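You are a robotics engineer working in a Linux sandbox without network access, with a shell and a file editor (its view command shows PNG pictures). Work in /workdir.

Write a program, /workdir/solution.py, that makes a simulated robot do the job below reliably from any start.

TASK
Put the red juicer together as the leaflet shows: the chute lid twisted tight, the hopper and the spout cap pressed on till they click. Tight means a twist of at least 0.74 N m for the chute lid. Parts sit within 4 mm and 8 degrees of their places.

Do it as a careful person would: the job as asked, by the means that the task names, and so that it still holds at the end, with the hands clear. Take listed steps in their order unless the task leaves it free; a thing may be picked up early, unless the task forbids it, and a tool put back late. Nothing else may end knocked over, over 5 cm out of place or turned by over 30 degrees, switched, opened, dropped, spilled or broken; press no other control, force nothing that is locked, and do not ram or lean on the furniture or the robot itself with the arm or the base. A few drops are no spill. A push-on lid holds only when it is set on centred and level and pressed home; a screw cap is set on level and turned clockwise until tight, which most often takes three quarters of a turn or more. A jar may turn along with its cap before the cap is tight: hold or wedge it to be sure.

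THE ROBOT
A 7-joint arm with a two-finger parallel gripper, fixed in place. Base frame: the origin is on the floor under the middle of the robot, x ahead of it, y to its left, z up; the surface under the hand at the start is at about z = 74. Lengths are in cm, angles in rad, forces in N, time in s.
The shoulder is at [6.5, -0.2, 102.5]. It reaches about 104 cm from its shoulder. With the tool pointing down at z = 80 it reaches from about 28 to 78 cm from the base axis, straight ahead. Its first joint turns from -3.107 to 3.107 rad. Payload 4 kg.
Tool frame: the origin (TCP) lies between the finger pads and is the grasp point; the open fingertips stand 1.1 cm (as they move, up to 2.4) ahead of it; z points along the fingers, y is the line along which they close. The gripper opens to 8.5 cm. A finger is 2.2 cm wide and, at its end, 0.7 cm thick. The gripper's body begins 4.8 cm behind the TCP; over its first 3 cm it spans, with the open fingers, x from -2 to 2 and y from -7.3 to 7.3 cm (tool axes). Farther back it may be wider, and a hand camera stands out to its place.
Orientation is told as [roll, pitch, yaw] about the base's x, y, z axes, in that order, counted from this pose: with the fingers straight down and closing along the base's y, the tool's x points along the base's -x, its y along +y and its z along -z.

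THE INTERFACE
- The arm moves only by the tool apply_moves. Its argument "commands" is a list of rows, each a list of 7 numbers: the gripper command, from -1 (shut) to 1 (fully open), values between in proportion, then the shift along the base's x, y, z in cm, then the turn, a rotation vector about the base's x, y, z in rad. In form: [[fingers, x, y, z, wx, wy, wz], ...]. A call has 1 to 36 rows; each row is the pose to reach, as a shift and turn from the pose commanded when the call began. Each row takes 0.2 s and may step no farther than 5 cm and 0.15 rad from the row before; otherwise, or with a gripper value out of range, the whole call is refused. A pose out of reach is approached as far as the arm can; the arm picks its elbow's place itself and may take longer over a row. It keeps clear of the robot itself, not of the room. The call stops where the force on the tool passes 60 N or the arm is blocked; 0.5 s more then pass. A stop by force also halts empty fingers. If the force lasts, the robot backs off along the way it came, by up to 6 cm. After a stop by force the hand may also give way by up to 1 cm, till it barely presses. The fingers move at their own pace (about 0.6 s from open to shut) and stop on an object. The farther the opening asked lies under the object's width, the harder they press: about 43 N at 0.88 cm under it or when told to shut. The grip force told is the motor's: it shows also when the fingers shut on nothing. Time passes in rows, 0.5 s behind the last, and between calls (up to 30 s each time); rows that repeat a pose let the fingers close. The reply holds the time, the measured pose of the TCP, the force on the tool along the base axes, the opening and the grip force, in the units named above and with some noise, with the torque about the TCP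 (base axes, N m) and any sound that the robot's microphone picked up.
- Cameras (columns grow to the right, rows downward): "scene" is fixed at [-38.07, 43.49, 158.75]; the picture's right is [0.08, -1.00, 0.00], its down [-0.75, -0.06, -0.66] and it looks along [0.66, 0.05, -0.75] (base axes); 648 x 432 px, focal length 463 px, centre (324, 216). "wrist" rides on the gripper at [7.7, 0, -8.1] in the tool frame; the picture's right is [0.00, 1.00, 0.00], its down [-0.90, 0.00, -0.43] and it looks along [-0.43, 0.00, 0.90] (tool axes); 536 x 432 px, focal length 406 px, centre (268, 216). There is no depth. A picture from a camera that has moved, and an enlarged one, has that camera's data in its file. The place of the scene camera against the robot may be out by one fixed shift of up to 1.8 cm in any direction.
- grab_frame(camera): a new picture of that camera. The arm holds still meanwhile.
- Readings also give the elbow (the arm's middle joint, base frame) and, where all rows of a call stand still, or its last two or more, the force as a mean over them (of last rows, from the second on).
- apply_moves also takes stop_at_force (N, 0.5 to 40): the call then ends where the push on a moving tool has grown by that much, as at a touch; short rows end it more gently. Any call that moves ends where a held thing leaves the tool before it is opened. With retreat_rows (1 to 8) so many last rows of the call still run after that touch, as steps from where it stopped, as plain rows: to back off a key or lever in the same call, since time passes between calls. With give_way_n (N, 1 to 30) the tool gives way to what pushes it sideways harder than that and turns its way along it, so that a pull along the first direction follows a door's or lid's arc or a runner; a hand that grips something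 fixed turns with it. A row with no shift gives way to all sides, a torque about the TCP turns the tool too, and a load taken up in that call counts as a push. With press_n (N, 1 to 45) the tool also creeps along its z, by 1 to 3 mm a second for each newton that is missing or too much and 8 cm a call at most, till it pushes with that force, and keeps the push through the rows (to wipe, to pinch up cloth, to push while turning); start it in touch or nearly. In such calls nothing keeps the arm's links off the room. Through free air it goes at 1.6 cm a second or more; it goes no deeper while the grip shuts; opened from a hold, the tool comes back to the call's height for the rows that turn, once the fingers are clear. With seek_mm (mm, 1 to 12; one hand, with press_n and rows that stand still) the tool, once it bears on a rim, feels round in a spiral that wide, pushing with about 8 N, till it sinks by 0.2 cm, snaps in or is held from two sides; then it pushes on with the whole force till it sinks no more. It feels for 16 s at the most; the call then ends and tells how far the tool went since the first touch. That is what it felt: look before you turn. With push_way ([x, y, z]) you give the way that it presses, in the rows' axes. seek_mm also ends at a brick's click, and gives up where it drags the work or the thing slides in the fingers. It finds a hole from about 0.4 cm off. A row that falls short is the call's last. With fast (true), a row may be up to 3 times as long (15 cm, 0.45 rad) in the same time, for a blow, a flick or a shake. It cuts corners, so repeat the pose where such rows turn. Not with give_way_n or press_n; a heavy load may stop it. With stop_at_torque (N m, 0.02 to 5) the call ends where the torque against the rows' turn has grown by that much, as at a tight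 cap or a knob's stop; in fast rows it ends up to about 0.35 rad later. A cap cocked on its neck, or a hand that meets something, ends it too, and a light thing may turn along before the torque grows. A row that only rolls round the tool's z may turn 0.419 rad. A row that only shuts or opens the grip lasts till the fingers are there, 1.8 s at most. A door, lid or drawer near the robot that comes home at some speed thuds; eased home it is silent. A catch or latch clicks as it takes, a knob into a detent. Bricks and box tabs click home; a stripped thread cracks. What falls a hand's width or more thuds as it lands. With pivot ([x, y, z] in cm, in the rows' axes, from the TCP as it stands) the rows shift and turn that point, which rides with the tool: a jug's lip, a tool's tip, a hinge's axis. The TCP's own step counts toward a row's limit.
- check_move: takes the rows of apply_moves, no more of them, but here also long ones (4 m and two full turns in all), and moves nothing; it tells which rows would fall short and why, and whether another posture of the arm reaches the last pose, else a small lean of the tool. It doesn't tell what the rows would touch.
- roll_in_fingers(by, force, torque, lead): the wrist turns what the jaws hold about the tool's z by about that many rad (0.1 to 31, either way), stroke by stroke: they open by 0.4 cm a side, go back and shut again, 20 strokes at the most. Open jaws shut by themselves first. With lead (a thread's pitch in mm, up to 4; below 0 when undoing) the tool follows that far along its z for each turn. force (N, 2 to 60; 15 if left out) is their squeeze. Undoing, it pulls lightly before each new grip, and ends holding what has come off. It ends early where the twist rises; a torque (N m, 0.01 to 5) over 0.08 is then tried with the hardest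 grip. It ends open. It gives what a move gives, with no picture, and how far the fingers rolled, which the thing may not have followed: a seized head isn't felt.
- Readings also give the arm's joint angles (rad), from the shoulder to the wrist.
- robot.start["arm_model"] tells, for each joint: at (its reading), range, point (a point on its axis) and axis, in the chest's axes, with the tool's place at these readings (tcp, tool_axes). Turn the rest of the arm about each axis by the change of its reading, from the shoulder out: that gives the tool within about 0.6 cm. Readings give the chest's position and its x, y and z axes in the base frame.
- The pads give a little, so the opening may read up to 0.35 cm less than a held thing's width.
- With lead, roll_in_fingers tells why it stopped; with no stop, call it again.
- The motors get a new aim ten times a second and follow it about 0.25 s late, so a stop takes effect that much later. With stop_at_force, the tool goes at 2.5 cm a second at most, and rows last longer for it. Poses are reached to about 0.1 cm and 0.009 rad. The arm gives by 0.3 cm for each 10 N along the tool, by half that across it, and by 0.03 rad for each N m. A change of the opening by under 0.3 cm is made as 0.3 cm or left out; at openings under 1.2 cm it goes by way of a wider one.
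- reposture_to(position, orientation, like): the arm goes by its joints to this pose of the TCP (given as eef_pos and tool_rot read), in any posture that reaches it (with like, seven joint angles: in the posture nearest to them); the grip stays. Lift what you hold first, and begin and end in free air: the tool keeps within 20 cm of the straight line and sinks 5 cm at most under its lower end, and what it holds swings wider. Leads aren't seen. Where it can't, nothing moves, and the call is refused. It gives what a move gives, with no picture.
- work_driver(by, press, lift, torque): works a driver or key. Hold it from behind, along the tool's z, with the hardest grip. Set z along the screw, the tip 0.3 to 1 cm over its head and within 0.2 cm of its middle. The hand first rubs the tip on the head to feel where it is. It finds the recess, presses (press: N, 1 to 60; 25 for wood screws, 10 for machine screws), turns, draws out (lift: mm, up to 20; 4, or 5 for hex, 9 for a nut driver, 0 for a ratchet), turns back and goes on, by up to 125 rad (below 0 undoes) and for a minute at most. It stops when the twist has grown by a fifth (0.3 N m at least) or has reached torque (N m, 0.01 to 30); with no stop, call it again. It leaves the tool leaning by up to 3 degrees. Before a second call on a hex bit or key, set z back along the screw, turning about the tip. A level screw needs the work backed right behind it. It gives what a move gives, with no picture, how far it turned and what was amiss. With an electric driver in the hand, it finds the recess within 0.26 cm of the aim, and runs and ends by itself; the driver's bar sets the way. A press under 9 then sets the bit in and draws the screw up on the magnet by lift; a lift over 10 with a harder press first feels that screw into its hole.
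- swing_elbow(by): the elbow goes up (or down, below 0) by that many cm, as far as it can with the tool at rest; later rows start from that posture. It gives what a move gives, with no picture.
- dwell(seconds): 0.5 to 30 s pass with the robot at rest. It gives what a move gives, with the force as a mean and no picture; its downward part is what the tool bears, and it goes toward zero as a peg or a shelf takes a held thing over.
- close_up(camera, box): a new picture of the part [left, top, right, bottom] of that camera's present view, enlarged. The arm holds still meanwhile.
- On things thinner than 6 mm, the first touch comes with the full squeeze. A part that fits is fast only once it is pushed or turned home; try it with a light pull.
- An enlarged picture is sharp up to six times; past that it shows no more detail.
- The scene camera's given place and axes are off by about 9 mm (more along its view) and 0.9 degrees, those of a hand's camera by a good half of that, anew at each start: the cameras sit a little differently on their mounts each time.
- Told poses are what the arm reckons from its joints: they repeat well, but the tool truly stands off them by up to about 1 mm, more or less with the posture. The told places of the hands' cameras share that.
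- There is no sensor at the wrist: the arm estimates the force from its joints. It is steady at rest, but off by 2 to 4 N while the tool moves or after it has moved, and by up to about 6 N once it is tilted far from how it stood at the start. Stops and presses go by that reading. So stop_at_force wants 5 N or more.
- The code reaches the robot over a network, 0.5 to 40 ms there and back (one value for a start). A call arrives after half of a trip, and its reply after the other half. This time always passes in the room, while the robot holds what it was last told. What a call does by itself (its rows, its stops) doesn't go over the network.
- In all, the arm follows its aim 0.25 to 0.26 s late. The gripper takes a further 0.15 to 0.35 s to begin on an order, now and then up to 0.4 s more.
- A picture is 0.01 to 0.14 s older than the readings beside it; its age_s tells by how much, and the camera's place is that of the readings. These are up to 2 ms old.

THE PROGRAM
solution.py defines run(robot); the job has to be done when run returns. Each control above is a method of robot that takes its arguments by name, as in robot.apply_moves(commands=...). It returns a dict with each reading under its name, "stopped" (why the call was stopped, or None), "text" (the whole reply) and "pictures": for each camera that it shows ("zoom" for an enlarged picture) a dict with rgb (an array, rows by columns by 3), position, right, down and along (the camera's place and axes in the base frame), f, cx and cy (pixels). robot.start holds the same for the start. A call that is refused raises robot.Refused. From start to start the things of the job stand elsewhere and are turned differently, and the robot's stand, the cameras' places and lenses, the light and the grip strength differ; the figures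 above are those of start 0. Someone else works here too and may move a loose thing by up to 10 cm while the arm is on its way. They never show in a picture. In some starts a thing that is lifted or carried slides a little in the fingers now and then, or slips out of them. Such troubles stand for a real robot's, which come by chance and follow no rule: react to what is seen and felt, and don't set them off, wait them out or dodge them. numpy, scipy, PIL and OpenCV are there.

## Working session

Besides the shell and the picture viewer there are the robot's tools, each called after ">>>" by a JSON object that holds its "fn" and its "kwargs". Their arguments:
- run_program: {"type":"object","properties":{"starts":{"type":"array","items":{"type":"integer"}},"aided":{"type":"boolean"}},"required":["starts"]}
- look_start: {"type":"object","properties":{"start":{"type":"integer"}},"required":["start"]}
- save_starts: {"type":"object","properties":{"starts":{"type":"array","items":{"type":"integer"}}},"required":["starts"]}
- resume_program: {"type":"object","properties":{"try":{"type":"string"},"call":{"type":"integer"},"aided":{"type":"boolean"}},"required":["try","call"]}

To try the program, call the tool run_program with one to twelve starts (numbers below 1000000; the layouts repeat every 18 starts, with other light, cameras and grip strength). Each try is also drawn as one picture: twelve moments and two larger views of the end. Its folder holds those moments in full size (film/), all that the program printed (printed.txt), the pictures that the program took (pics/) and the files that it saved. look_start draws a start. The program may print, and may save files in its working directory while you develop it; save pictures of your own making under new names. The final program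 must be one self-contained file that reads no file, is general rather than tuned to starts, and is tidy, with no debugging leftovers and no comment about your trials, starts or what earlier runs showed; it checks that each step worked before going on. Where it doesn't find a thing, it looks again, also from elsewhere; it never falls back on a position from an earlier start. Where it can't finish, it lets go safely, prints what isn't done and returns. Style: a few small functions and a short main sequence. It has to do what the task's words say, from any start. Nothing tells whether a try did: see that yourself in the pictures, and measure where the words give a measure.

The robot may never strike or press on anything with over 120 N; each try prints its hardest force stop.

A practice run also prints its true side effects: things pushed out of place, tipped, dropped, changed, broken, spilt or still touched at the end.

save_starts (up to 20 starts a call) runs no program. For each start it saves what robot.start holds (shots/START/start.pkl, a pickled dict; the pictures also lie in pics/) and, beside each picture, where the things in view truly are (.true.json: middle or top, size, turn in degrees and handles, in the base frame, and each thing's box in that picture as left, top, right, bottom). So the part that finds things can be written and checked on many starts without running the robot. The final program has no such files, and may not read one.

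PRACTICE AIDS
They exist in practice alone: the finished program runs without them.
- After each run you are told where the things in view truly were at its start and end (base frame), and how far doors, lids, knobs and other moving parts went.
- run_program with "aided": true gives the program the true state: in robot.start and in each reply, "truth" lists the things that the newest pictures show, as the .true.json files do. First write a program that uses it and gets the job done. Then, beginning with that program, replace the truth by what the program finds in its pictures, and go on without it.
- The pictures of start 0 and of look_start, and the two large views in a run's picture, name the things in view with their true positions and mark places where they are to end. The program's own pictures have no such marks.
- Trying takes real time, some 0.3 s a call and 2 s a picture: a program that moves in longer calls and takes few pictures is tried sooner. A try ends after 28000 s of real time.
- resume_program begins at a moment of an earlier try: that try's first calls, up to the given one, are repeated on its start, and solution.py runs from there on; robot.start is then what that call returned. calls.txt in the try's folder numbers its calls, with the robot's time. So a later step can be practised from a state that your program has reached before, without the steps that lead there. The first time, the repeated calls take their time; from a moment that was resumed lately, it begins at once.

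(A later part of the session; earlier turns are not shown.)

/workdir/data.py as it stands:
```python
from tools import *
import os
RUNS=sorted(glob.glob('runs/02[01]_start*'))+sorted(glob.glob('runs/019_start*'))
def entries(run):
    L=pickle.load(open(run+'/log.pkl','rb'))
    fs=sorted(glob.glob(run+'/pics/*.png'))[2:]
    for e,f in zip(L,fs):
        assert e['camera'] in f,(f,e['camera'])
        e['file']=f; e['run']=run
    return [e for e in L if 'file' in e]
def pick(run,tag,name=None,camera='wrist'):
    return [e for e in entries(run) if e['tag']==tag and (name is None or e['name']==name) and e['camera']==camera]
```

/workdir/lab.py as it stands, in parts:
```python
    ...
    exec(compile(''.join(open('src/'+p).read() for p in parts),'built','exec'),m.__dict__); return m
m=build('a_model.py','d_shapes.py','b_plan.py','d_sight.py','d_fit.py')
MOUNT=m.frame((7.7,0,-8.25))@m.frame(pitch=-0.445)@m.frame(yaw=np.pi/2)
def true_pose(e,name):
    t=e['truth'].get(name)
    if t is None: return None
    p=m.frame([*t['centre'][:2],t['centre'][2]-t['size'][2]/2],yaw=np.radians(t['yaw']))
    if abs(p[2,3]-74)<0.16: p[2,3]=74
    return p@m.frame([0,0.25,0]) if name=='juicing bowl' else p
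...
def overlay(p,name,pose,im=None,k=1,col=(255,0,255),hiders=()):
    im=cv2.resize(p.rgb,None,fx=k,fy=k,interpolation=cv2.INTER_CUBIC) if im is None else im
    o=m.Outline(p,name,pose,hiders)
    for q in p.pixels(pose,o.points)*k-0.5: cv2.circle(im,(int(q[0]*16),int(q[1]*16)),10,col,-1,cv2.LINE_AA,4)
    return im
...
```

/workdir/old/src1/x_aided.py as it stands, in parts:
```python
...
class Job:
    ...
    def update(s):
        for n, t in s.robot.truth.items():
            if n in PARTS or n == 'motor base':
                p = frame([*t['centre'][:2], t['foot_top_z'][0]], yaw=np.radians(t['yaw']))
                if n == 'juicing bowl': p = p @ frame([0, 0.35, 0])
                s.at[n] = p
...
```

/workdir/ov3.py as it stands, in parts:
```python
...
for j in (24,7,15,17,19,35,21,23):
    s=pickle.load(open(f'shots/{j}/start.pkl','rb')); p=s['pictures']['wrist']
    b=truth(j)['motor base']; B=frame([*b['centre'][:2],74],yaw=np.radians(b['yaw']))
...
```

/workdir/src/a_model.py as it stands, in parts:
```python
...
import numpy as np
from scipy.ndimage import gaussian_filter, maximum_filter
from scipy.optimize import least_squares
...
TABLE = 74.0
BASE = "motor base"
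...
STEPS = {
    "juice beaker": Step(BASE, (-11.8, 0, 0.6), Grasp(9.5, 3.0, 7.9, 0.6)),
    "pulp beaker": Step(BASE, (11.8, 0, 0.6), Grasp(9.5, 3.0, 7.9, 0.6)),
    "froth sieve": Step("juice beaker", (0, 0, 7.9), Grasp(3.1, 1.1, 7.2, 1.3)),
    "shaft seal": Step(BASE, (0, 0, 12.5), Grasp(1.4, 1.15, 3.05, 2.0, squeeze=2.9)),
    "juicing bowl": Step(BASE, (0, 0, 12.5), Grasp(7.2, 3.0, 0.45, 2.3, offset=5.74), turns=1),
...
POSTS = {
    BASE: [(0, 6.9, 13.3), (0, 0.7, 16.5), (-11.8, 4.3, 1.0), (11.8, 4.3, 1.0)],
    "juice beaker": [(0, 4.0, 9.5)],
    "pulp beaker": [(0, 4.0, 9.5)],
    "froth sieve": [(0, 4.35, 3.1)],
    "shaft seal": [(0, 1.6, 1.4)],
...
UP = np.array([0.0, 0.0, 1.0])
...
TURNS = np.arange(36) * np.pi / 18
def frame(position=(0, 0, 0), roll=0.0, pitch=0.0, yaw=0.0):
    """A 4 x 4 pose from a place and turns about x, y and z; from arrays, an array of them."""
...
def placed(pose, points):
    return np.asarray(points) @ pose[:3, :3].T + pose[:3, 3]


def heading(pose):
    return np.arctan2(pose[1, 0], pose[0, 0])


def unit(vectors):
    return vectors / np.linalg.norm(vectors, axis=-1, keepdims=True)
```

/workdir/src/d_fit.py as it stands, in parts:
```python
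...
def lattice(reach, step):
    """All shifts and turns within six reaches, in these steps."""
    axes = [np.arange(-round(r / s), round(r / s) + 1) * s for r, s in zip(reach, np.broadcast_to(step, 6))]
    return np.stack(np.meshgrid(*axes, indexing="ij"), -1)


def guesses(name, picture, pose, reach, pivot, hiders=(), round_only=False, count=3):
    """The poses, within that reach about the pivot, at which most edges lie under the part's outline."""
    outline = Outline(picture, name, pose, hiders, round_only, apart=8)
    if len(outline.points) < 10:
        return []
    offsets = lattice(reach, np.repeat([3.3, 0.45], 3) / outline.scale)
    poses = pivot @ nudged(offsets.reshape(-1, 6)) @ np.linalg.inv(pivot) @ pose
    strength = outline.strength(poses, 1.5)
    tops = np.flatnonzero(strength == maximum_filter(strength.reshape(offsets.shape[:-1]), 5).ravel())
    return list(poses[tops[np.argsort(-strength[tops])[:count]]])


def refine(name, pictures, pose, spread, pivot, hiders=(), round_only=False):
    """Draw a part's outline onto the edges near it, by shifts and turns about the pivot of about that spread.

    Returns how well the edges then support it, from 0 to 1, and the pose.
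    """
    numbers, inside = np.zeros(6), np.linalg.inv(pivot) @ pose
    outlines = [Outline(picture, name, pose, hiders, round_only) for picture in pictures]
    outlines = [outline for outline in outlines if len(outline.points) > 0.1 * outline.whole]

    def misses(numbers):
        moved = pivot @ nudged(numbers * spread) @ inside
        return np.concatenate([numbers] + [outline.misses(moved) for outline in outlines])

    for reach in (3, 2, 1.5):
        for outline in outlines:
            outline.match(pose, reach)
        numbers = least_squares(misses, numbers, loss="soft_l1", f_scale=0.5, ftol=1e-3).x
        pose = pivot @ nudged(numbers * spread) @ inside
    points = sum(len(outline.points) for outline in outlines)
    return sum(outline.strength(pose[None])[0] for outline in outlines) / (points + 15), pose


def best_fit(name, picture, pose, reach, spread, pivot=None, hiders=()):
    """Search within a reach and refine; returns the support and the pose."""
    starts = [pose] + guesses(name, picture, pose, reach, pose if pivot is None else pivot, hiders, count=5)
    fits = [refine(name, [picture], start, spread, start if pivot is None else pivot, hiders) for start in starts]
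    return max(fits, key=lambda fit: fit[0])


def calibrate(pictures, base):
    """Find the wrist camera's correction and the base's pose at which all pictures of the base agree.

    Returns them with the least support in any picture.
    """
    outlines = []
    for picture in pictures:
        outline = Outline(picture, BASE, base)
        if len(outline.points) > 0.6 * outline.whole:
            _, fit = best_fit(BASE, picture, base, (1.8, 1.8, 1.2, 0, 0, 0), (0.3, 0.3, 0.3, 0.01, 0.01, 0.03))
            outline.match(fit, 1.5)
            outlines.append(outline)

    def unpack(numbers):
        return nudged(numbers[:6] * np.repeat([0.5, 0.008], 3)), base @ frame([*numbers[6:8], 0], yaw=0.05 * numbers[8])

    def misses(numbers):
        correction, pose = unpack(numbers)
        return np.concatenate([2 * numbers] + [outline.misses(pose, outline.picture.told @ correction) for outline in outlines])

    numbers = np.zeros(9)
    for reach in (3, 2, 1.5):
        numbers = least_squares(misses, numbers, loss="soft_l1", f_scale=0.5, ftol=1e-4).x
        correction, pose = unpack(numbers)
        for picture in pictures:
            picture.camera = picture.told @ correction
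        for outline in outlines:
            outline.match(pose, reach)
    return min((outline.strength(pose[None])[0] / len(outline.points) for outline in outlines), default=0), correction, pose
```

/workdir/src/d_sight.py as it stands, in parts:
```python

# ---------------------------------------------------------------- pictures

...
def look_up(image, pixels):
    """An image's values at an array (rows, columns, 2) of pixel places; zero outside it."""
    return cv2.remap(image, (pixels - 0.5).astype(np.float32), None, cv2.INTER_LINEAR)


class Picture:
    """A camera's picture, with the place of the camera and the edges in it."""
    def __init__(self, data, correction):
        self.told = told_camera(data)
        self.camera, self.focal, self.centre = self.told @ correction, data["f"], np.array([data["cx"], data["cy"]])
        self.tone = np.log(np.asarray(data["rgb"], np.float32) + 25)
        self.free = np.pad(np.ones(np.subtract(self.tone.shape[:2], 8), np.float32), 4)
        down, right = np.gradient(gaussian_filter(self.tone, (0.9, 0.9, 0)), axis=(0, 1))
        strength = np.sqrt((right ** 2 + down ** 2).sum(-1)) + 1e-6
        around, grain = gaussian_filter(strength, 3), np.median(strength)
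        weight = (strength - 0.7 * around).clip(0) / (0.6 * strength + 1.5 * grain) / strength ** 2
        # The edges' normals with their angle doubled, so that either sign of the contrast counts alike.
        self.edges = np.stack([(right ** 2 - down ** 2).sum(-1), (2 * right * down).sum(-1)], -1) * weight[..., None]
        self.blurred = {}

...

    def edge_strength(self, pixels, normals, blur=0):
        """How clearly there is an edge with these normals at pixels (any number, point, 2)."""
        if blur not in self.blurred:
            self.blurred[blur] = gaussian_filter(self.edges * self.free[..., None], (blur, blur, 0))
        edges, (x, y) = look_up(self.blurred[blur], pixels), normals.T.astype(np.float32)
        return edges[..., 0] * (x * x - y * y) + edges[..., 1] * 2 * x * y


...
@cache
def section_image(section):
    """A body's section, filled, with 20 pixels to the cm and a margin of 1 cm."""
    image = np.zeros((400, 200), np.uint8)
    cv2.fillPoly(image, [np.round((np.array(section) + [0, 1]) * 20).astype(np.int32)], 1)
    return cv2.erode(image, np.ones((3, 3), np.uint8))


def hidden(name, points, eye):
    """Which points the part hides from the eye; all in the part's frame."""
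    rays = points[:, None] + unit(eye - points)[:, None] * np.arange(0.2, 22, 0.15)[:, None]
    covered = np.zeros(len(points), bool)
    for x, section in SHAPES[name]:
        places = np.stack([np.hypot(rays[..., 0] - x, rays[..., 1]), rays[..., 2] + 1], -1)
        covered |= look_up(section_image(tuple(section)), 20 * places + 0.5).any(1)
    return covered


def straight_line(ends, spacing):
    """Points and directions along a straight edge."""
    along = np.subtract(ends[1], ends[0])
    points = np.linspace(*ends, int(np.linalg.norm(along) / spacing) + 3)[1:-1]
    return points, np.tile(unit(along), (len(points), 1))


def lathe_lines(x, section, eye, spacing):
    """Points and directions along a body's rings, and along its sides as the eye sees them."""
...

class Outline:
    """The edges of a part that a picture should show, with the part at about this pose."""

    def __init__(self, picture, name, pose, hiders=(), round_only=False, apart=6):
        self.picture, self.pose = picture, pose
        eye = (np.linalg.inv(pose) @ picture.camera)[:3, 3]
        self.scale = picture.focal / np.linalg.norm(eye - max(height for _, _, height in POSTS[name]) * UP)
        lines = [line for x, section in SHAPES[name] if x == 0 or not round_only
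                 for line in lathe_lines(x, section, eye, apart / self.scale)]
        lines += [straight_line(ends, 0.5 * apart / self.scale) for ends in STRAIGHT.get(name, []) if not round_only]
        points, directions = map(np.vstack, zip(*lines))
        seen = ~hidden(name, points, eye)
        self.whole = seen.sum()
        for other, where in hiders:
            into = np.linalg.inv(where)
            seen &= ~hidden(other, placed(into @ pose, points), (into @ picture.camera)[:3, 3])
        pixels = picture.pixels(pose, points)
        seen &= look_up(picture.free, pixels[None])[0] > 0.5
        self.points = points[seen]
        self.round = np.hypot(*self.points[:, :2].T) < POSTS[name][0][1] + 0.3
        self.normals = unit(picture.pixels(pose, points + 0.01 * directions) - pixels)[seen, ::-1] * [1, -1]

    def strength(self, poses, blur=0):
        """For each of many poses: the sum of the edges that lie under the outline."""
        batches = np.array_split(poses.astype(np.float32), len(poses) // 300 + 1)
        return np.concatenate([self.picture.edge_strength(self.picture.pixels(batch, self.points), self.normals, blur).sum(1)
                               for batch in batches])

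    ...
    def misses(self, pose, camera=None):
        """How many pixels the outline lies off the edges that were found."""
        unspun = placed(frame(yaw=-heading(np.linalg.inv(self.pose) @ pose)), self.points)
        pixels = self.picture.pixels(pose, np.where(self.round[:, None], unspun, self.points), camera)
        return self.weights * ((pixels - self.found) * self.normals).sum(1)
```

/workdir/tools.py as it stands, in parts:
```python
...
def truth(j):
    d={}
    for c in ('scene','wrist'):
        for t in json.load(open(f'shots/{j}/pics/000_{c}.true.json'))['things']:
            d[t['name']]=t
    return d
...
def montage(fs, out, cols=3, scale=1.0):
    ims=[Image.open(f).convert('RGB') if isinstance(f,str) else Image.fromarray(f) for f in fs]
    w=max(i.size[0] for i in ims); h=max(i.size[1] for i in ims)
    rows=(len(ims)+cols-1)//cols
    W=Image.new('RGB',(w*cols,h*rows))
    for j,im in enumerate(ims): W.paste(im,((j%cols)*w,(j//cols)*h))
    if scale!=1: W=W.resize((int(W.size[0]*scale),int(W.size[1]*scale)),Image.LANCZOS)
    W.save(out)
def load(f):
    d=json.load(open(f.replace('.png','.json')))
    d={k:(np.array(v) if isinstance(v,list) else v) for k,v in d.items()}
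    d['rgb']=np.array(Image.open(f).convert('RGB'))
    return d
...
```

View /workdir/pics/v.png

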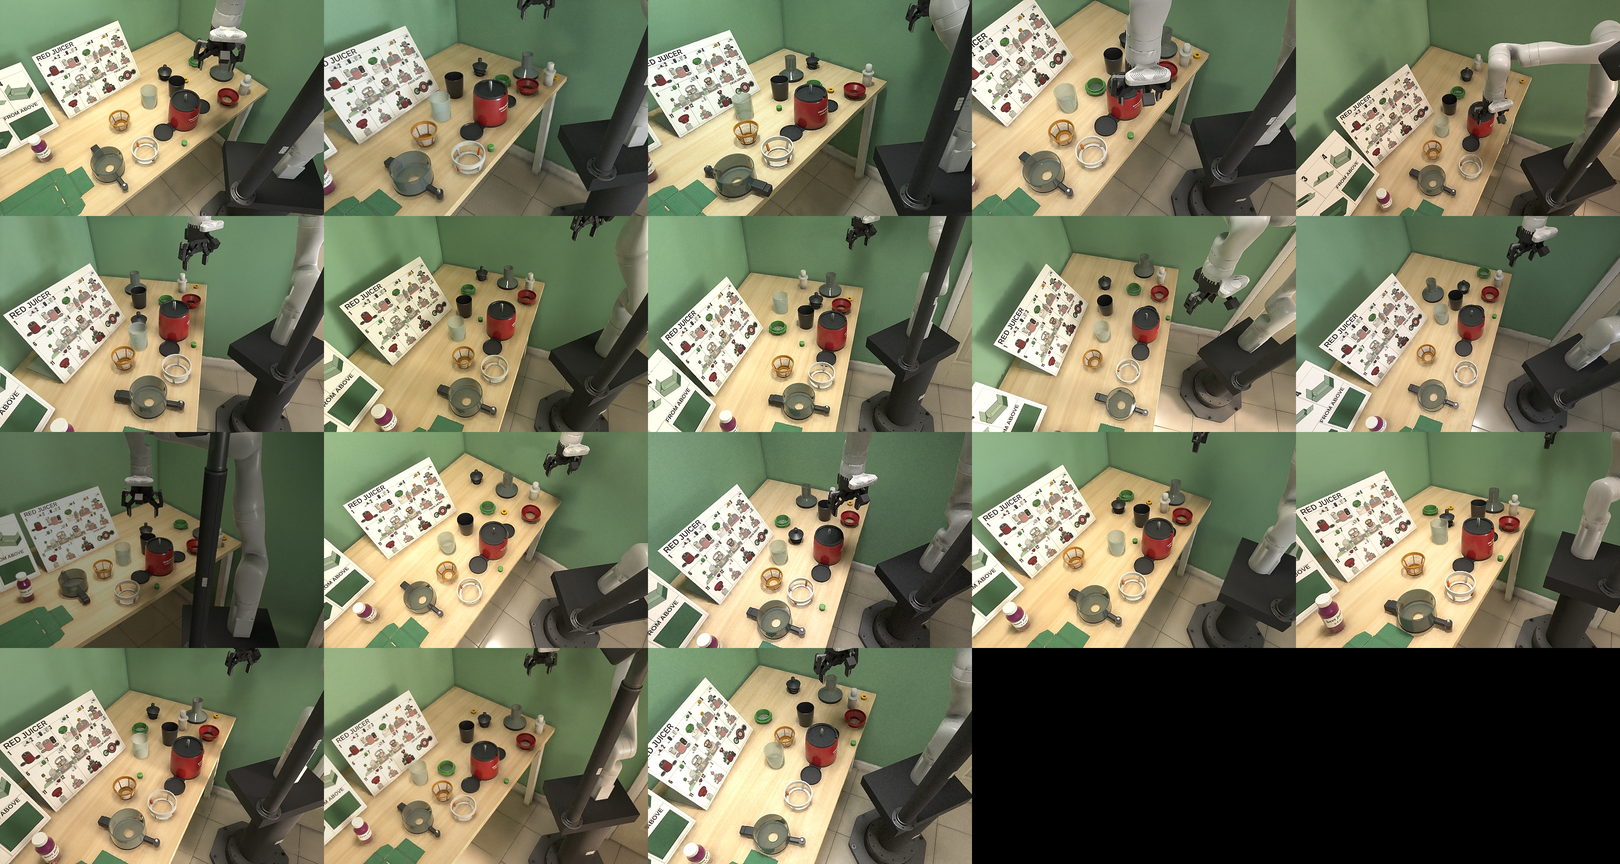

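```bash
cd /workdir && cat > src/d_shapes.py <<'E'


@dataclass
class Shape:
    """What a part looks like."""
    tint: tuple           # against the table: brightness, red over green, green over blue, as logarithms
    section: list         # of the body that is turned about its axis, as (radius, height)
    more: tuple = ()      # further such bodies, each as its place along x and its section
    edges: tuple = ()     # straight ones, from end to end

    def bodies(self):
        return [(0, self.section), *self.more]


BEAKER = [(3.58, 0.2), (4.0, 9.5), (3.75, 9.5), (3.35, 0.4), (0, 0.4), (0, 0)]
TRAY = [(4.36, 0.1), (4.33, 1.0), (4.08, 1.0), (3.85, 0.55), (0, 0.55), (0, 0)]
SHAPES = {
    BASE: Shape((-1.0, 0, -0.15), [(7.0, 0.3), (6.85, 6.0), (6.27, 12.4), (6.12, 13.33), (5.5, 13.33), (5.3, 12.52),
                                   (0.62, 12.52), (0.43, 16.5), (0, 16.5), (0, 0)], more=((-11.8, TRAY), (11.8, TRAY))),
    "juice beaker": Shape((-0.12, -0.05, -0.02), BEAKER),
    "pulp beaker": Shape((-1.25, -0.09, -0.14), BEAKER),
    "froth sieve": Shape((-0.1, -0.12, -0.11),
                         [(4.3, 1.9), (3.5, 1.9), (3.6, 3.1), (3.3, 3.1), (2.86, 0.1), (0, 0.1), (0, 0), (3.1, 0)]),
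    "shaft seal": Shape((-0.65, 0.15, 0.58), [(1.59, 0.05), (1.59, 1.39), (0.69, 1.39), (0.72, 0)]),
    "juicing bowl": Shape(
        (-0.47, -0.08, -0.06), [(5.3, 0), (5.87, 1.3), (5.9, 7.2), (5.56, 7.2), (5.54, 1.15), (1.7, 1.12), (1.68, 0.2)],
        more=((-10.4, [(1.12, 1.0), (1.2, 3.0), (0.48, 3.0), (0.38, 4.15), (0, 4.15), (0, 1.0)]),),
        edges=tuple(((x, sign * y, z), (far_x, sign * y, far_z)) for sign in (1, -1)
                    for x, far_x, y, z, far_z in ((6.3, 11.3, 1.5, 3.05, 2.65), (-6.3, -9.0, 0.88, 2.35, 2.35)))),
    "spout cap": Shape((-0.5, -0.3, 0.2), [(1.15, 0.05), (1.19, 1.8), (0.9, 2.12), (0, 2.12), (0, 0)]),
    "wiper cage": Shape((-0.24, -0.05, -0.08), [(5.35, 3.45), (5.35, 5.0), (4.94, 5.0), (4.94, 3.45)],
                        more=((0, [(4.65, 0), (4.71, 0.5), (3.79, 0.5), (3.87, 0)]),)),
    "cone strainer": Shape((-0.45, 0.16, 0.29), [(4.33, 4.83), (4.56, 5.8), (4.2, 5.8), (3.98, 4.83)],
                           more=((0, [(3.0, 0), (3.2, 1.0), (2.88, 1.0), (2.72, 0.42), (1.72, 0.42), (1.74, 0)]),)),
    "screw auger": Shape((-1.0, -0.12, -0.14), [(2.33, 0), (3.74, 5.0), (0.98, 6.35), (0.94, 8.55), (0, 8.8), (0, 0)]),
    "chute lid": Shape((-0.55, -0.1, -0.07),
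                       [(6.38, 0.2), (6.43, 1.35), (2.79, 4.25), (2.8, 11.2), (2.4, 11.2), (2.4, 3.6), (5.9, 0)]),
    "feed hopper": Shape((-0.84, 0.62, -0.17),
                         [(3.06, 0), (5.0, 3.0), (5.04, 4.4), (4.68, 4.4), (4.7, 3.2), (3.01, 1.6), (2.35, 1.4), (2.85, 0)]),
    "food pusher": Shape((-0.15, -0.09, -0.1),
                         [(2.22, 0.25), (2.25, 7.0), (2.8, 7.45), (1.5, 8.25), (1.5, 10.85), (1.2, 11.2), (0, 11.2), (0, 0)]),
}


def place_on_base(name):
    return np.zeros(3) if name == BASE else place_on_base(STEPS[name].parent) + STEPS[name].place


def juicer_with(names):
    """The shape of the base with these parts on it."""
    base = SHAPES[BASE]
    more, edges = list(base.more), []
    for name in names:
        place = place_on_base(name)
        more += [(x + place[0], [(r, z + place[2]) for r, z in section]) for x, section in SHAPES[name].bodies()]
        edges += [place + ends for ends in SHAPES[name].edges]
    return Shape(None if names else base.tint, base.section, more, edges)
E
python - <<'E'
import re
s=open('/workdir/src/d_sight.py').read()
a=s.index('@cache\ndef section_image'); b=s.index('def straight_line')
s=s[:a]+'''@cache
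def section_image(section):
    """A body's section, filled, with 20 pixels to the cm and a margin of 1 cm."""
    image = np.zeros((720, 200), np.uint8)
    cv2.fillPoly(image, [np.round((np.array(section) + [0, 1]) * 20).astype(np.int32)], 1)
    return cv2.erode(image, np.ones((3, 3), np.uint8))


def hidden(shape, points, eye):
    """Which points a shape hides from the eye; all in the shape's frame."""
    rays = points[:, None] + unit(eye - points)[:, None] * np.arange(0.2, 34, 0.15)[:, None]
    covered = np.zeros(len(points), bool)
    for x, section in shape.bodies():
        places = np.stack([np.hypot(rays[..., 0] - x, rays[..., 1]), rays[..., 2] + 1], -1)
        covered |= look_up(section_image(tuple(section)), 20 * places + 0.5).any(1)
    return covered


'''+s[b:]
a=s.index('class Outline'); b=s.index('    def strength(self, poses')
s=s[:a]+'''class Outline:
    """The edges of a shape that a picture should show, with the shape at about this pose."""

    def __init__(self, picture, shape, pose, hiders=(), round_only=False, apart=6):
        self.picture, self.pose = picture, pose
        eye = picture.eye(pose)
        self.scale = picture.focal / np.linalg.norm(eye - max(z for _, z in shape.section) * UP)
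        lines = [(*line, x == 0) for x, section in shape.bodies() for line in lathe_lines(x, section, eye, apart / self.scale)]
        lines += [(*straight_line(ends, 0.5 * apart / self.scale), False) for ends in shape.edges]
        points, directions, centred = zip(*(line for line in lines if line[2] or not round_only))
        centred, points = np.repeat(centred, [len(line) for line in points]), np.vstack(points)
        seen = ~hidden(shape, points, eye)
        self.whole = seen.sum()
        seen &= picture.shows(pose, points, hiders)
        self.points, self.centred = points[seen], centred[seen]
        along = picture.pixels(pose, points + 0.01 * np.vstack(directions)) - picture.pixels(pose, points)
        self.normals = unit(along)[seen, ::-1] * [1, -1]

'''+s[b:]
s=s.replace('self.round[:, None]','self.centred[:, None]')
s=s.replace('''    def edge_strength(''','''    def eye(self, pose):
        return (np.linalg.inv(pose) @ self.camera)[:3, 3]

    def shows(self, pose, points, hiders=()):
        """Which points are in the picture, and not behind the fingers or these (shape, pose)."""
        seen = look_up(self.free, self.pixels(pose, points)[None])[0] > 0.5
        for shape, where in hiders:
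            seen &= ~hidden(shape, placed(np.linalg.inv(where) @ pose, points), self.eye(where))
        return seen

    def tints(self, pose, points):
        """Brightness, red over green and green over blue at these points, counted from those of the table."""
        return look_up(self.tint, self.pixels(pose, points)[None])[0]

    def edge_strength(''')
s=s.replace('''        self.tone = np.log(np.asarray(data["rgb"], np.float32) + 25)
        self.free = np.pad(np.ones(np.subtract(self.tone.shape[:2], 8), np.float32), 4)
        down, right = np.gradient(gaussian_filter(self.tone, (0.9, 0.9, 0)), axis=(0, 1))
''','''        tone = gaussian_filter(np.log(np.asarray(data["rgb"], np.float32) + 25), (0.9, 0.9, 0))
        self.free = np.pad(np.ones(np.subtract(tone.shape[:2], 8), np.float32), 4)
        self.tint = tone @ np.float32([[1 / 3, 1, 0], [1 / 3, -1, 1], [1 / 3, 0, -1]])
        self.tint -= np.median(self.tint[self.tint[..., 0] >= np.quantile(self.tint[..., 0], 0.6)], 0)
        down, right = np.gradient(tone, axis=(0, 1))
''')
open('/workdir/src/d_sight.py','w').write(s)
s=open('/workdir/src/d_fit.py').read()
s=s.replace('(name, ','(shape, ').replace(', name, ',', shape, ').replace("Outline(picture, BASE,","Outline(picture, SHAPES[BASE],").replace("best_fit(BASE,","best_fit(SHAPES[BASE],").replace("the part's outline","the shape's outline").replace("a part's outline","a shape's outline")
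open('/workdir/src/d_fit.py','w').write(s)
E
cat > src/d_find.py <<'E'


# ---------------------------------------------------------------- finding

def table_point(picture, pixel, height=0.0):
    """The point that a pixel shows, taken to lie this high over the table."""
    ray = picture.camera[:3, :3] @ [*(pixel - picture.centre), picture.focal]
    return picture.camera[:3, 3] + ray * (TABLE + height - picture.camera[2, 3]) / ray[2]


def largest_patch(mask):
    """The columns and rows of a mask's largest patch, thin lines left out."""
    labels, _ = label(binary_opening(mask, np.ones((3, 3))))
    return np.argwhere(labels.T == np.bincount(labels.ravel(), minlength=2)[1:].argmax() + 1)


def largest_red_thing(picture):
    """The place on the table under it, or None."""
    pixels = largest_patch(picture.tint[..., 1] > 0.45)
    return table_point(picture, pixels.mean(0), 6) - 6 * UP if len(pixels) > 100 else None


def table_bounds(pictures):
    """Tall posts just beyond the table's far edges, where there may be a wall."""
    points, origin = lattice((120, 120, 0, 0, 0, 0), 1.0)[..., :3].reshape(241, 241, 3), frame(TABLE * UP)
    wood = np.zeros(points.shape[:2], bool)
    for picture in pictures:
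        for row, line in zip(wood, points):
            row |= picture.shows(origin, line) & (abs(picture.tints(origin, line)) < [0.7, 0.09, 0.08]).all(1)
    corners, posts = cv2.convexHull(largest_patch(wood.T).astype(np.int32))[:, 0] - 120.0, []
    for start, end in zip(corners, np.roll(corners, -1, 0)):
        outward = unit(end - start)[::-1] * [1, -1]
        if outward @ start > 0:
            posts += list(np.linspace(start, end, int(np.linalg.norm(end - start) / 3) + 1, endpoint=False) + 4.5 * outward)
    posts = np.c_[posts, np.zeros(len(posts))]
    seen = np.any([picture.shows(origin, posts) for picture in pictures], 0)
    return posts[seen][:, [0, 1, 2, 2]] + [0, 0, 3, 200]


def likeness(shape, pictures, pose):
    """How well the colour at that pose suits the shape, from 0 to 1."""
    if shape.tint is None:
        return 1.0
    corners = np.array(shape.section)
    r, z = np.vstack([straight_line(ends, 0.5)[0] for ends in zip(corners, np.roll(corners, -1, 0))]).T
    faces = np.stack(np.broadcast_arrays(np.outer(r, np.cos(TURNS)), np.outer(r, np.sin(TURNS)), z[:, None]), -1)[r > 0, ::3]
    faces = faces.reshape(-1, 3)
    tints = np.vstack([picture.tints(pose, faces)[picture.shows(pose, faces, [(shape, pose)])] for picture in pictures])
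    return np.exp(-(((np.median(tints, 0) - shape.tint) / [0.9, 0.4, 0.35]) ** 2).sum()) if len(tints) else 0.0


def candidates(shape, pictures, hiders=()):
    """Places on the table where the shape may stand, as (rating, pose)."""
    found = []
    for picture in pictures:
        middle = frame(table_point(picture, picture.centre), yaw=heading(picture.camera))
        reach = np.r_[picture.centre * np.linalg.norm(picture.eye(middle)) / picture.focal, 0, 0, 0, 0]
        for guess in guesses(shape, picture, middle, reach, middle, round_only=True, count=4):
            if all(np.linalg.norm(guess[:3, 3] - pose[:3, 3]) > 0.7 for _, pose in found):
                support, pose = refine(shape, pictures, guess, (0.3, 0.3, 0, 0, 0, 0), guess, hiders, round_only=True)
                found.append((support * likeness(shape, pictures, pose), pose))
    return found
E
sed -i 's/from scipy.ndimage import gaussian_filter, maximum_filter/from scipy.ndimage import binary_opening, gaussian_filter, label, maximum_filter/' src/a_model.py
sed -i "s/'d_fit.py')/'d_fit.py','d_find.py')/; s/m.Outline(p,name,pose,hiders)/m.Outline(p,m.SHAPES.get(name) if isinstance(name,str) else name,pose,hiders)/" lab.py
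echo "CAL.update(pickle.load(open('selfcal.pkl','rb')))" >> lab.py
cat > t6.py <<'E'
from lab import *
for j in range(36):
    d=pickle.load(open(f'shots/{j}/start.pkl','rb'))['pictures']['scene']; p=m.Picture(d,np.eye(4)); T=truth(j)[m.BASE]
    x=m.largest_red_thing(p); print(j,None if x is None else (x-T['centre'])[:2].round(1),len(m.largest_patch(p.tint[...,1]>.45)),end=' | ')
print()
for r in RUNS[:24]:
    es=pick(r,'survey'); ps=[picture(e) for e in es]; base=[true_pose(e,m.BASE) for e in es if m.BASE in e['truth']][-1]
    t=time.time(); w=m.table_bounds(ps); t=time.time()-t
    q=m.placed(np.linalg.inv(base),w[:,:3])
    im=np.full((330,420,3),255,np.uint8); f=lambda p:(int(210+3*p[0]),int(240-3*p[1]))
    for a in q: cv2.circle(im,f(a),9,(255,0,0),1)
    cv2.line(im,f((49.5,-15)),f((49.5,50)),(0,0,255),1)
    for e in es:
        for n in m.SHAPES:
            if n in e['truth']: cv2.circle(im,f(m.placed(np.linalg.inv(base),true_pose(e,n)[:3,3])),int(3*m.POSTS[n][0][1]),(0,0,0),1)
    cv2.circle(im,f(m.placed(np.linalg.inv(base),np.zeros(3))),5,(0,128,0),-1); cv2.putText(im,r[5:],(5,15),0,.5,(0,0,0))
    globals().setdefault('ims',[]).append(im)
print(t)
montage(ims,'pics/v.png',6,0.65)
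E
export OMP_NUM_THREADS=1 OPENBLAS_NUM_THREADS=1; python t6.py
```

```text
0 [-1.  -0.2] 1791 | 1 [-1.6 -0.9] 3165 | 2 [-3.5  1.5] 2936 | 3 [-3.5  1.2] 2125 | 4 [-5.6  2.8] 1289 | 5 [-2.6  1.1] 2467 | 6 [-4.1  1.1] 1991 | 7 [-2.   2.4] 2180 | 8 [-3.5  2.7] 1076 | 9 [-3.4 -0.1] 1156 | 10 [-3.6  1.8] 2018 | 11 [-2.7  0.5] 1241 | 12 [-4.4  2.2] 1801 | 13 [0.5 1.8] 2025 | 14 [-2.5  3. ] 2817 | 15 [-4.6  2.5] 2224 | 16 [-2.7  1.3] 1733 | 17 [-3.3  1.8] 1971 | 18 [-2.6  2.5] 2169 | 19 [-4.2  0.9] 1751 | 20 [-4.6  2.6] 973 | 21 [-5.  2.] 3471 | 22 [-1.9  0.6] 2110 | 23 [-2.7  0.3] 2605 | 24 [-1.3 -0.7] 2382 | 25 [-2.9  2.6] 1795 | 26 [-4.4 -0.3] 2525 | 27 [-1.6 -2. ] 2521 | 28 [-0.2 -0.5] 1315 | 29 [-5.7  3.8] 1770 | 30 [-2.6  2.4] 1654 | 31 [-0.7  5.5] 2014 | 32 [-3.7  2.8] 1734 | 33 [-3.5  0. ] 1505 | 34 [-2.3  2. ] 2060 | 35 [-3.7  2. ] 1963 | 
0.19529032707214355
```

View /workdir/pics/v.png

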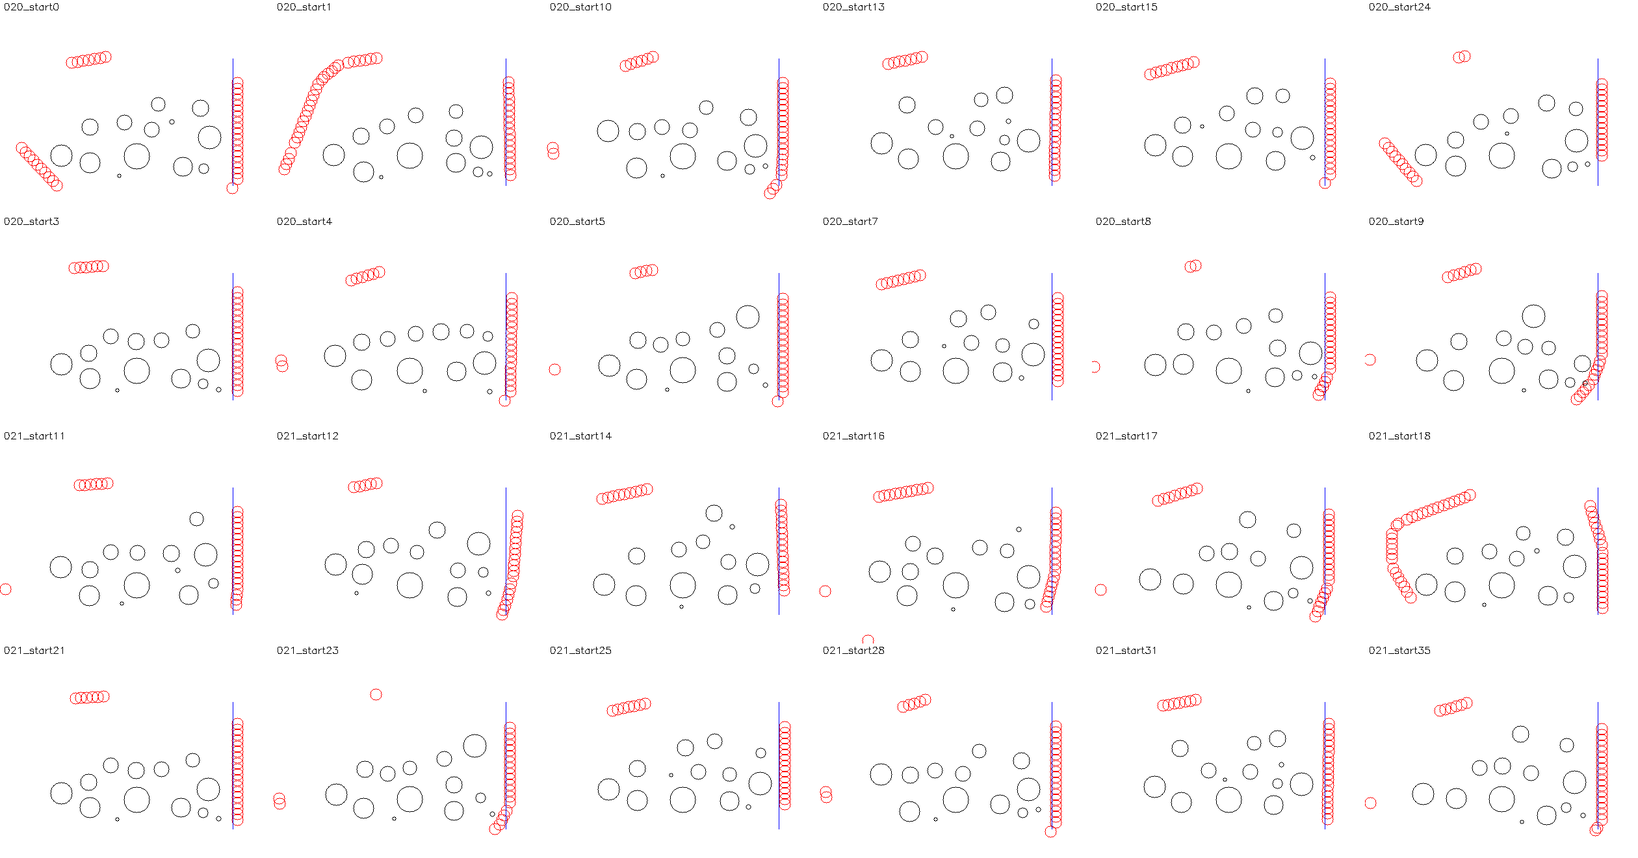

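```bash
cd /workdir && python - <<'E'
s=open('src/d_find.py').read()
a=s.index('    corners, posts = cv2.convexHull'); b=s.index('def likeness')
s=s[:a]+'''    corners = cv2.boxPoints(cv2.minAreaRect(largest_patch(wood.T).astype(np.int32))) - 120
    posts = []
    for start, end in zip(corners, np.roll(corners, -1, 0)):
        outward = unit(start + end - 2 * corners.mean(0))
        line = np.c_[np.linspace(start, end, int(np.linalg.norm(end - start) / 3) + 2) + 4.5 * outward]
        if outward @ start > 0 and np.any([picture.shows(origin, np.c_[line, 0 * line[:, 0]]) for picture in pictures], 0).mean() > 0.4:
            posts += [(x, y, 3, 200) for x, y in line]
    return np.reshape(posts, (-1, 4))


'''+s[b:]
open('src/d_find.py','w').write(s)
E
sed -i 's/^for j in range(36):/for j in range(0):/' t6.py; export OMP_NUM_THREADS=1 OPENBLAS_NUM_THREADS=1; python t6.py
cat > t7.py <<'E'
from lab import *
from multiprocessing import Pool
cv2.setNumThreads(1)
def one(r):
    es=pick(r,'survey'); ps=[picture(e) for e in es]; T={}
    for e in es: T.update({n:true_pose(e,n) for n in m.SHAPES if n in e['truth']})
    out=[]; t=time.time()
    for n,sh in m.SHAPES.items():
        for s,pose in m.candidates(sh,ps,[] if n==m.BASE else [(m.SHAPES[m.BASE],T[m.BASE])]):
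            near=min(T,key=lambda k:np.linalg.norm((T[k]-pose)[:2,3]))
            out.append(dict(run=r,name=n,s=s,like=m.likeness(sh,ps,pose),err=np.linalg.norm((T[n]-pose)[:2,3]) if n in T else 99,near=near,d=np.linalg.norm((T[near]-pose)[:2,3]),pose=pose))
    print(r,round(time.time()-t),end=' ',flush=True)
    return out
if __name__=='__main__':
    with Pool(2) as P: R=sum(P.map(one,RUNS[:24],1),[])
    pickle.dump(R,open('t7.pkl','wb')); print()
    for n in m.SHAPES:
        T=[max([x for x in R if x['name']==n and x['err']<0.6 and x['run']==r],key=lambda x:x['s'],default=dict(s=0,like=0,err=9)) for r in RUNS[:24]]
        F=[max([x for x in R if x['name']==n and x['err']>1.5 and x['run']==r],key=lambda x:x['s']) for r in RUNS[:24]]
        G=[max([x['s'] for x in R if x['name']==n and x['err']>1.5 and x['run']==r and x['d']>m.POSTS[x['near']][0][1]+m.POSTS[n][0][1]-.5],default=0) for r in RUNS[:24]]
        bt,bf=[x['s'] for x in T],[x['s'] for x in F]; w=max(F,key=lambda x:x['s'])
        print('%-14s err %.2f true min %.2f med %.2f like min %.2f | false med %.2f max %.2f (%s) free max %.2f | wrong %d'%(n,max(x['err'] for x in T),min(bt),np.median(bt),min(x['like'] for x in T),np.median(bf),max(bf),w['near'],max(G),sum(np.array(bf)>bt)))
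E
python t7.py
```

```text
0.28620266914367676
runs/020_start1 78 runs/020_start0 79 runs/020_start10 77 runs/020_start13 79 runs/020_start15 84 runs/020_start24 86 runs/020_start3 74 runs/020_start4 75 runs/020_start5 77 runs/020_start7 78 runs/020_start8 79 runs/020_start9 75 
Still running in the background as job /tmp/bash_jobs.1000/b77188b013ac (pid 4952).
```

View /workdir/pics/v.png

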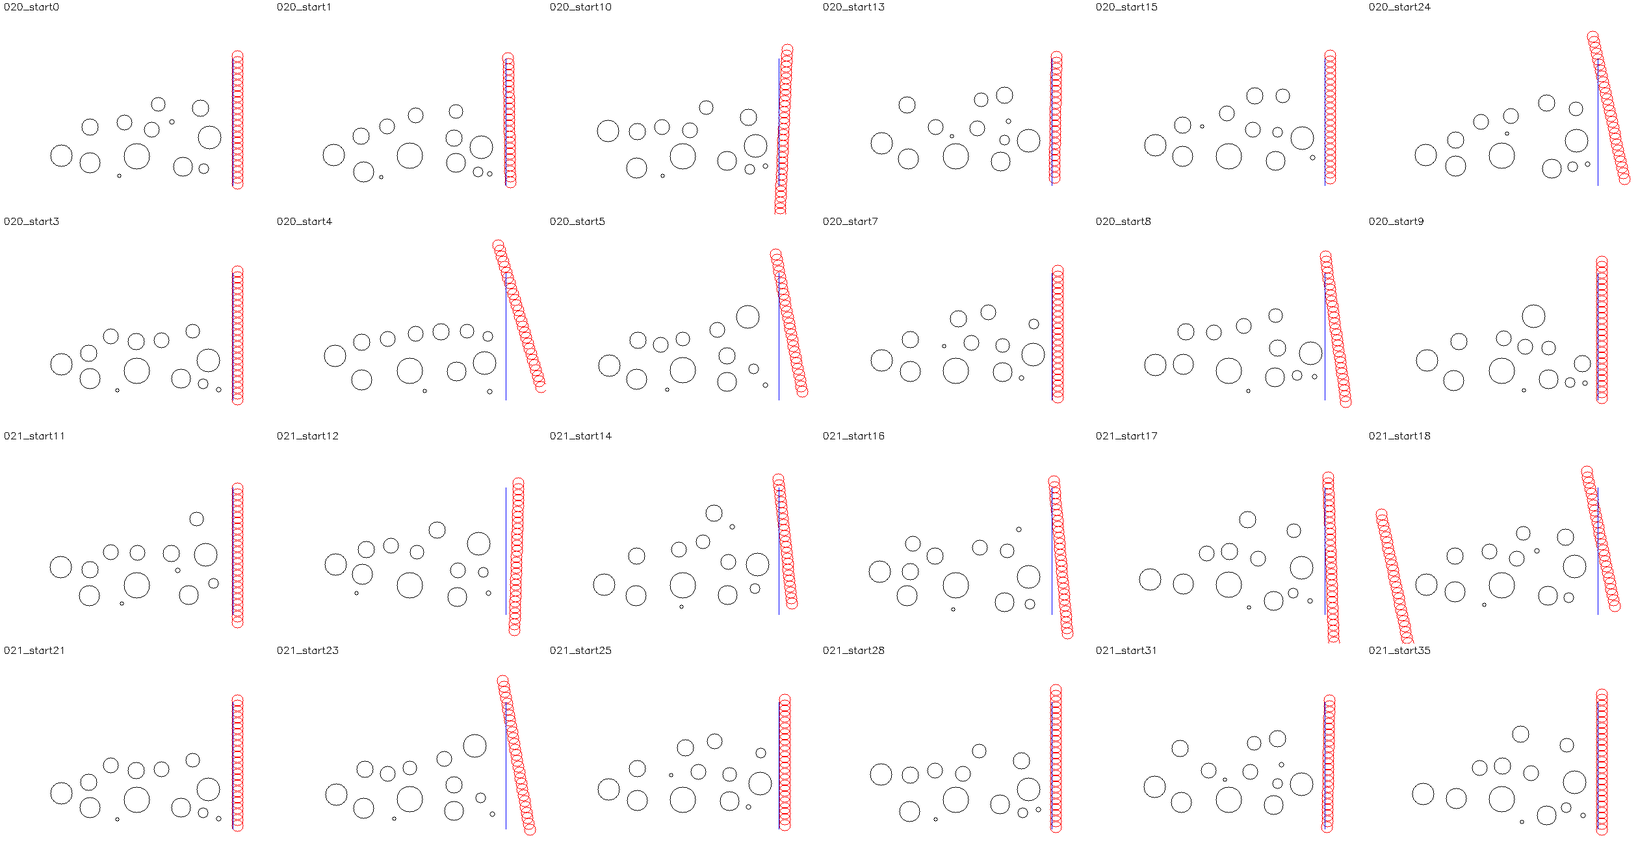

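```bash
cd /workdir; J=/tmp/bash_jobs.1000/b77188b013ac; for i in $(seq 50); do [ -f $J/rc ] && break; sleep 10; done; cat $J/stdout $J/stderr | tail -20; cat src/d_find.py | head -50
```

```text
0.28620266914367676
runs/020_start1 78 runs/020_start0 79 runs/020_start10 77 runs/020_start13 79 runs/020_start15 84 runs/020_start24 86 runs/020_start3 74 runs/020_start4 75 runs/020_start5 77 runs/020_start7 78 runs/020_start8 79 runs/020_start9 75 runs/021_start11 95 runs/021_start12 100 runs/021_start14 82 runs/021_start16 81 runs/021_start17 94 runs/021_start18 91 runs/021_start23 79 runs/021_start21 84 runs/021_start25 79 runs/021_start28 80 runs/021_start31 78 runs/021_start35 77 
motor base     err 9.00 true min 0.00 med 0.59 like min 0.00 | false med 0.13 max 0.25 (motor base) free max 0.25 | wrong 1
juice beaker   err 0.22 true min 0.35 med 0.46 like min 0.94 | false med 0.20 max 0.28 (pulp beaker) free max 0.15 | wrong 0
pulp beaker    err 0.21 true min 0.50 med 0.60 like min 0.81 | false med 0.12 max 0.18 (screw auger) free max 0.06 | wrong 0
froth sieve    err 0.22 true min 0.38 med 0.52 like min 0.58 | false med 0.20 max 0.25 (spout cap) free max 0.25 | wrong 0
shaft seal     err 0.24 true min 0.46 med 0.55 like min 0.79 | false med 0.02 max 0.04 (juicing bowl) free max 0.03 | wrong 0
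juicing bowl   err 0.20 true min 0.45 med 0.54 like min 0.81 | false med 0.24 max 0.31 (motor base) free max 0.17 | wrong 0
spout cap      err 9.00 true min 0.00 med 0.51 like min 0.00 | false med 0.09 max 0.29 (cone strainer) free max 0.29 | wrong 1
wiper cage     err 0.20 true min 0.51 med 0.62 like min 0.86 | false med 0.22 max 0.27 (feed hopper) free max 0.19 | wrong 0
cone strainer  err 0.30 true min 0.37 med 0.50 like min 0.86 | false med 0.10 max 0.18 (froth sieve) free max 0.06 | wrong 0
screw auger    err 0.25 true min 0.56 med 0.68 like min 0.82 | false med 0.19 max 0.22 (motor base) free max 0.22 | wrong 0
chute lid      err 0.29 true min 0.51 med 0.63 like min 0.92 | false med 0.16 max 0.21 (juicing bowl) free max 0.11 | wrong 0
feed hopper    err 0.18 true min 0.49 med 0.63 like min 0.82 | false med 0.02 max 0.03 (cone strainer) free max 0.01 | wrong 0
food pusher    err 0.24 true min 0.31 med 0.50 like min 0.96 | false med 0.20 max 0.26 (feed hopper) free max 0.20 | wrong 0


# ---------------------------------------------------------------- finding

def table_point(picture, pixel, height=0.0):
    """The point that a pixel shows, taken to lie this high over the table."""
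    ray = picture.camera[:3, :3] @ [*(pixel - picture.centre), picture.focal]
    return picture.camera[:3, 3] + ray * (TABLE + height - picture.camera[2, 3]) / ray[2]


def largest_patch(mask):
    """The columns and rows of a mask's largest patch, thin lines left out."""
    labels, _ = label(binary_opening(mask, np.ones((3, 3))))
    return np.argwhere(labels.T == np.bincount(labels.ravel(), minlength=2)[1:].argmax() + 1)


def largest_red_thing(picture):
    """The place on the table under it, or None."""
    pixels = largest_patch(picture.tint[..., 1] > 0.45)
    return table_point(picture, pixels.mean(0), 6) - 6 * UP if len(pixels) > 100 else None


def table_bounds(pictures):
    """Tall posts just beyond the table's far edges, where there may be a wall."""
    points, origin = lattice((120, 120, 0, 0, 0, 0), 1.0)[..., :3].reshape(241, 241, 3), frame(TABLE * UP)
    wood = np.zeros(points.shape[:2], bool)
    for picture in pictures:
        for row, line in zip(wood, points):
            row |= picture.shows(origin, line) & (abs(picture.tints(origin, line)) < [0.7, 0.09, 0.08]).all(1)
    corners = cv2.boxPoints(cv2.minAreaRect(largest_patch(wood.T).astype(np.int32))) - 120
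    posts = []
    for start, end in zip(corners, np.roll(corners, -1, 0)):
        outward = unit(start + end - 2 * corners.mean(0))
        line = np.c_[np.linspace(start, end, int(np.linalg.norm(end - start) / 3) + 2) + 4.5 * outward]
        if outward @ start > 0 and np.any([picture.shows(origin, np.c_[line, 0 * line[:, 0]]) for picture in pictures], 0).mean() > 0.4:
            posts += [(x, y, 3, 200) for x, y in line]
    return np.reshape(posts, (-1, 4))


def likeness(shape, pictures, pose):
    """How well the colour at that pose suits the shape, from 0 to 1."""
    if shape.tint is None:
        return 1.0
    corners = np.array(shape.section)
    r, z = np.vstack([straight_line(ends, 0.5)[0] for ends in zip(corners, np.roll(corners, -1, 0))]).T
    faces = np.stack(np.broadcast_arrays(np.outer(r, np.cos(TURNS)), np.outer(r, np.sin(TURNS)), z[:, None]), -1)[r > 0, ::3]
    faces = faces.reshape(-1, 3)
    tints = np.vstack([picture.tints(pose, faces)[picture.shows(pose, faces, [(shape, pose)])] for picture in pictures])
    return np.exp(-(((np.median(tints, 0) - shape.tint) / [0.9, 0.4, 0.35]) ** 2).sum()) if len(tints) else 0.0
```

```bash
cd /workdir && cat > v.py <<'E'
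from lab import *
R=pickle.load(open('t7.pkl','rb'))
ims=[]
for n in (m.BASE,'spout cap','food pusher','juice beaker'):
    for r in RUNS[:24]:
        A=sorted([x for x in R if x['name']==n and x['run']==r],key=lambda x:-x['s'])
        if A[0]['err']>.6 or A[0]['s']<.36:
            print(n,r,[(round(x['s'],2),round(x['err'],1),x['near']) for x in A[:3]])
            if A[0]['err']>.6:
                for e in pick(r,'survey'):
                    p=picture(e); T=[true_pose(k,n) for k in pick(r,'survey') if n in k['truth']]
                    ims.append(overlay(p,n,T[-1]) if T else p.rgb)
montage(ims,'pics/v.png',4,0.75)
E
python v.py
```

```text
motor base runs/020_start0 [(np.float64(0.24), np.float64(0.4), 'motor base'), (np.float64(0.06), np.float64(43.2), 'froth sieve'), (np.float64(0.06), np.float64(28.6), 'wiper cage')]
motor base runs/020_start4 [(np.float64(0.23), np.float64(0.5), 'motor base'), (np.float64(0.11), np.float64(15.0), 'spout cap'), (np.float64(0.07), np.float64(38.5), 'chute lid')]
motor base runs/020_start7 [(np.float64(0.24), np.float64(0.2), 'motor base'), (np.float64(0.15), np.float64(12.8), 'motor base'), (np.float64(0.14), np.float64(27.2), 'feed hopper')]
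motor base runs/020_start9 [(np.float64(0.21), np.float64(0.6), 'motor base'), (np.float64(0.15), np.float64(15.8), 'spout cap'), (np.float64(0.13), np.float64(27.8), 'wiper cage')]
spout cap runs/020_start3 [(np.float64(0.23), np.float64(62.2), 'juice beaker'), (np.float64(0.14), np.float64(46.6), 'juice beaker'), (np.float64(0.1), np.float64(31.9), 'juicing bowl')]
food pusher runs/020_start1 [(np.float64(0.33), np.float64(0.1), 'food pusher'), (np.float64(0.23), np.float64(11.7), 'feed hopper'), (np.float64(0.18), np.float64(11.6), 'feed hopper')]
food pusher runs/021_start14 [(np.float64(0.31), np.float64(0.1), 'food pusher'), (np.float64(0.26), np.float64(12.7), 'feed hopper'), (np.float64(0.26), np.float64(13.2), 'feed hopper')]
juice beaker runs/020_start9 [(np.float64(0.35), np.float64(0.1), 'juice beaker'), (np.float64(0.18), np.float64(33.7), 'wiper cage'), (np.float64(0.17), np.float64(33.1), 'wiper cage')]
```

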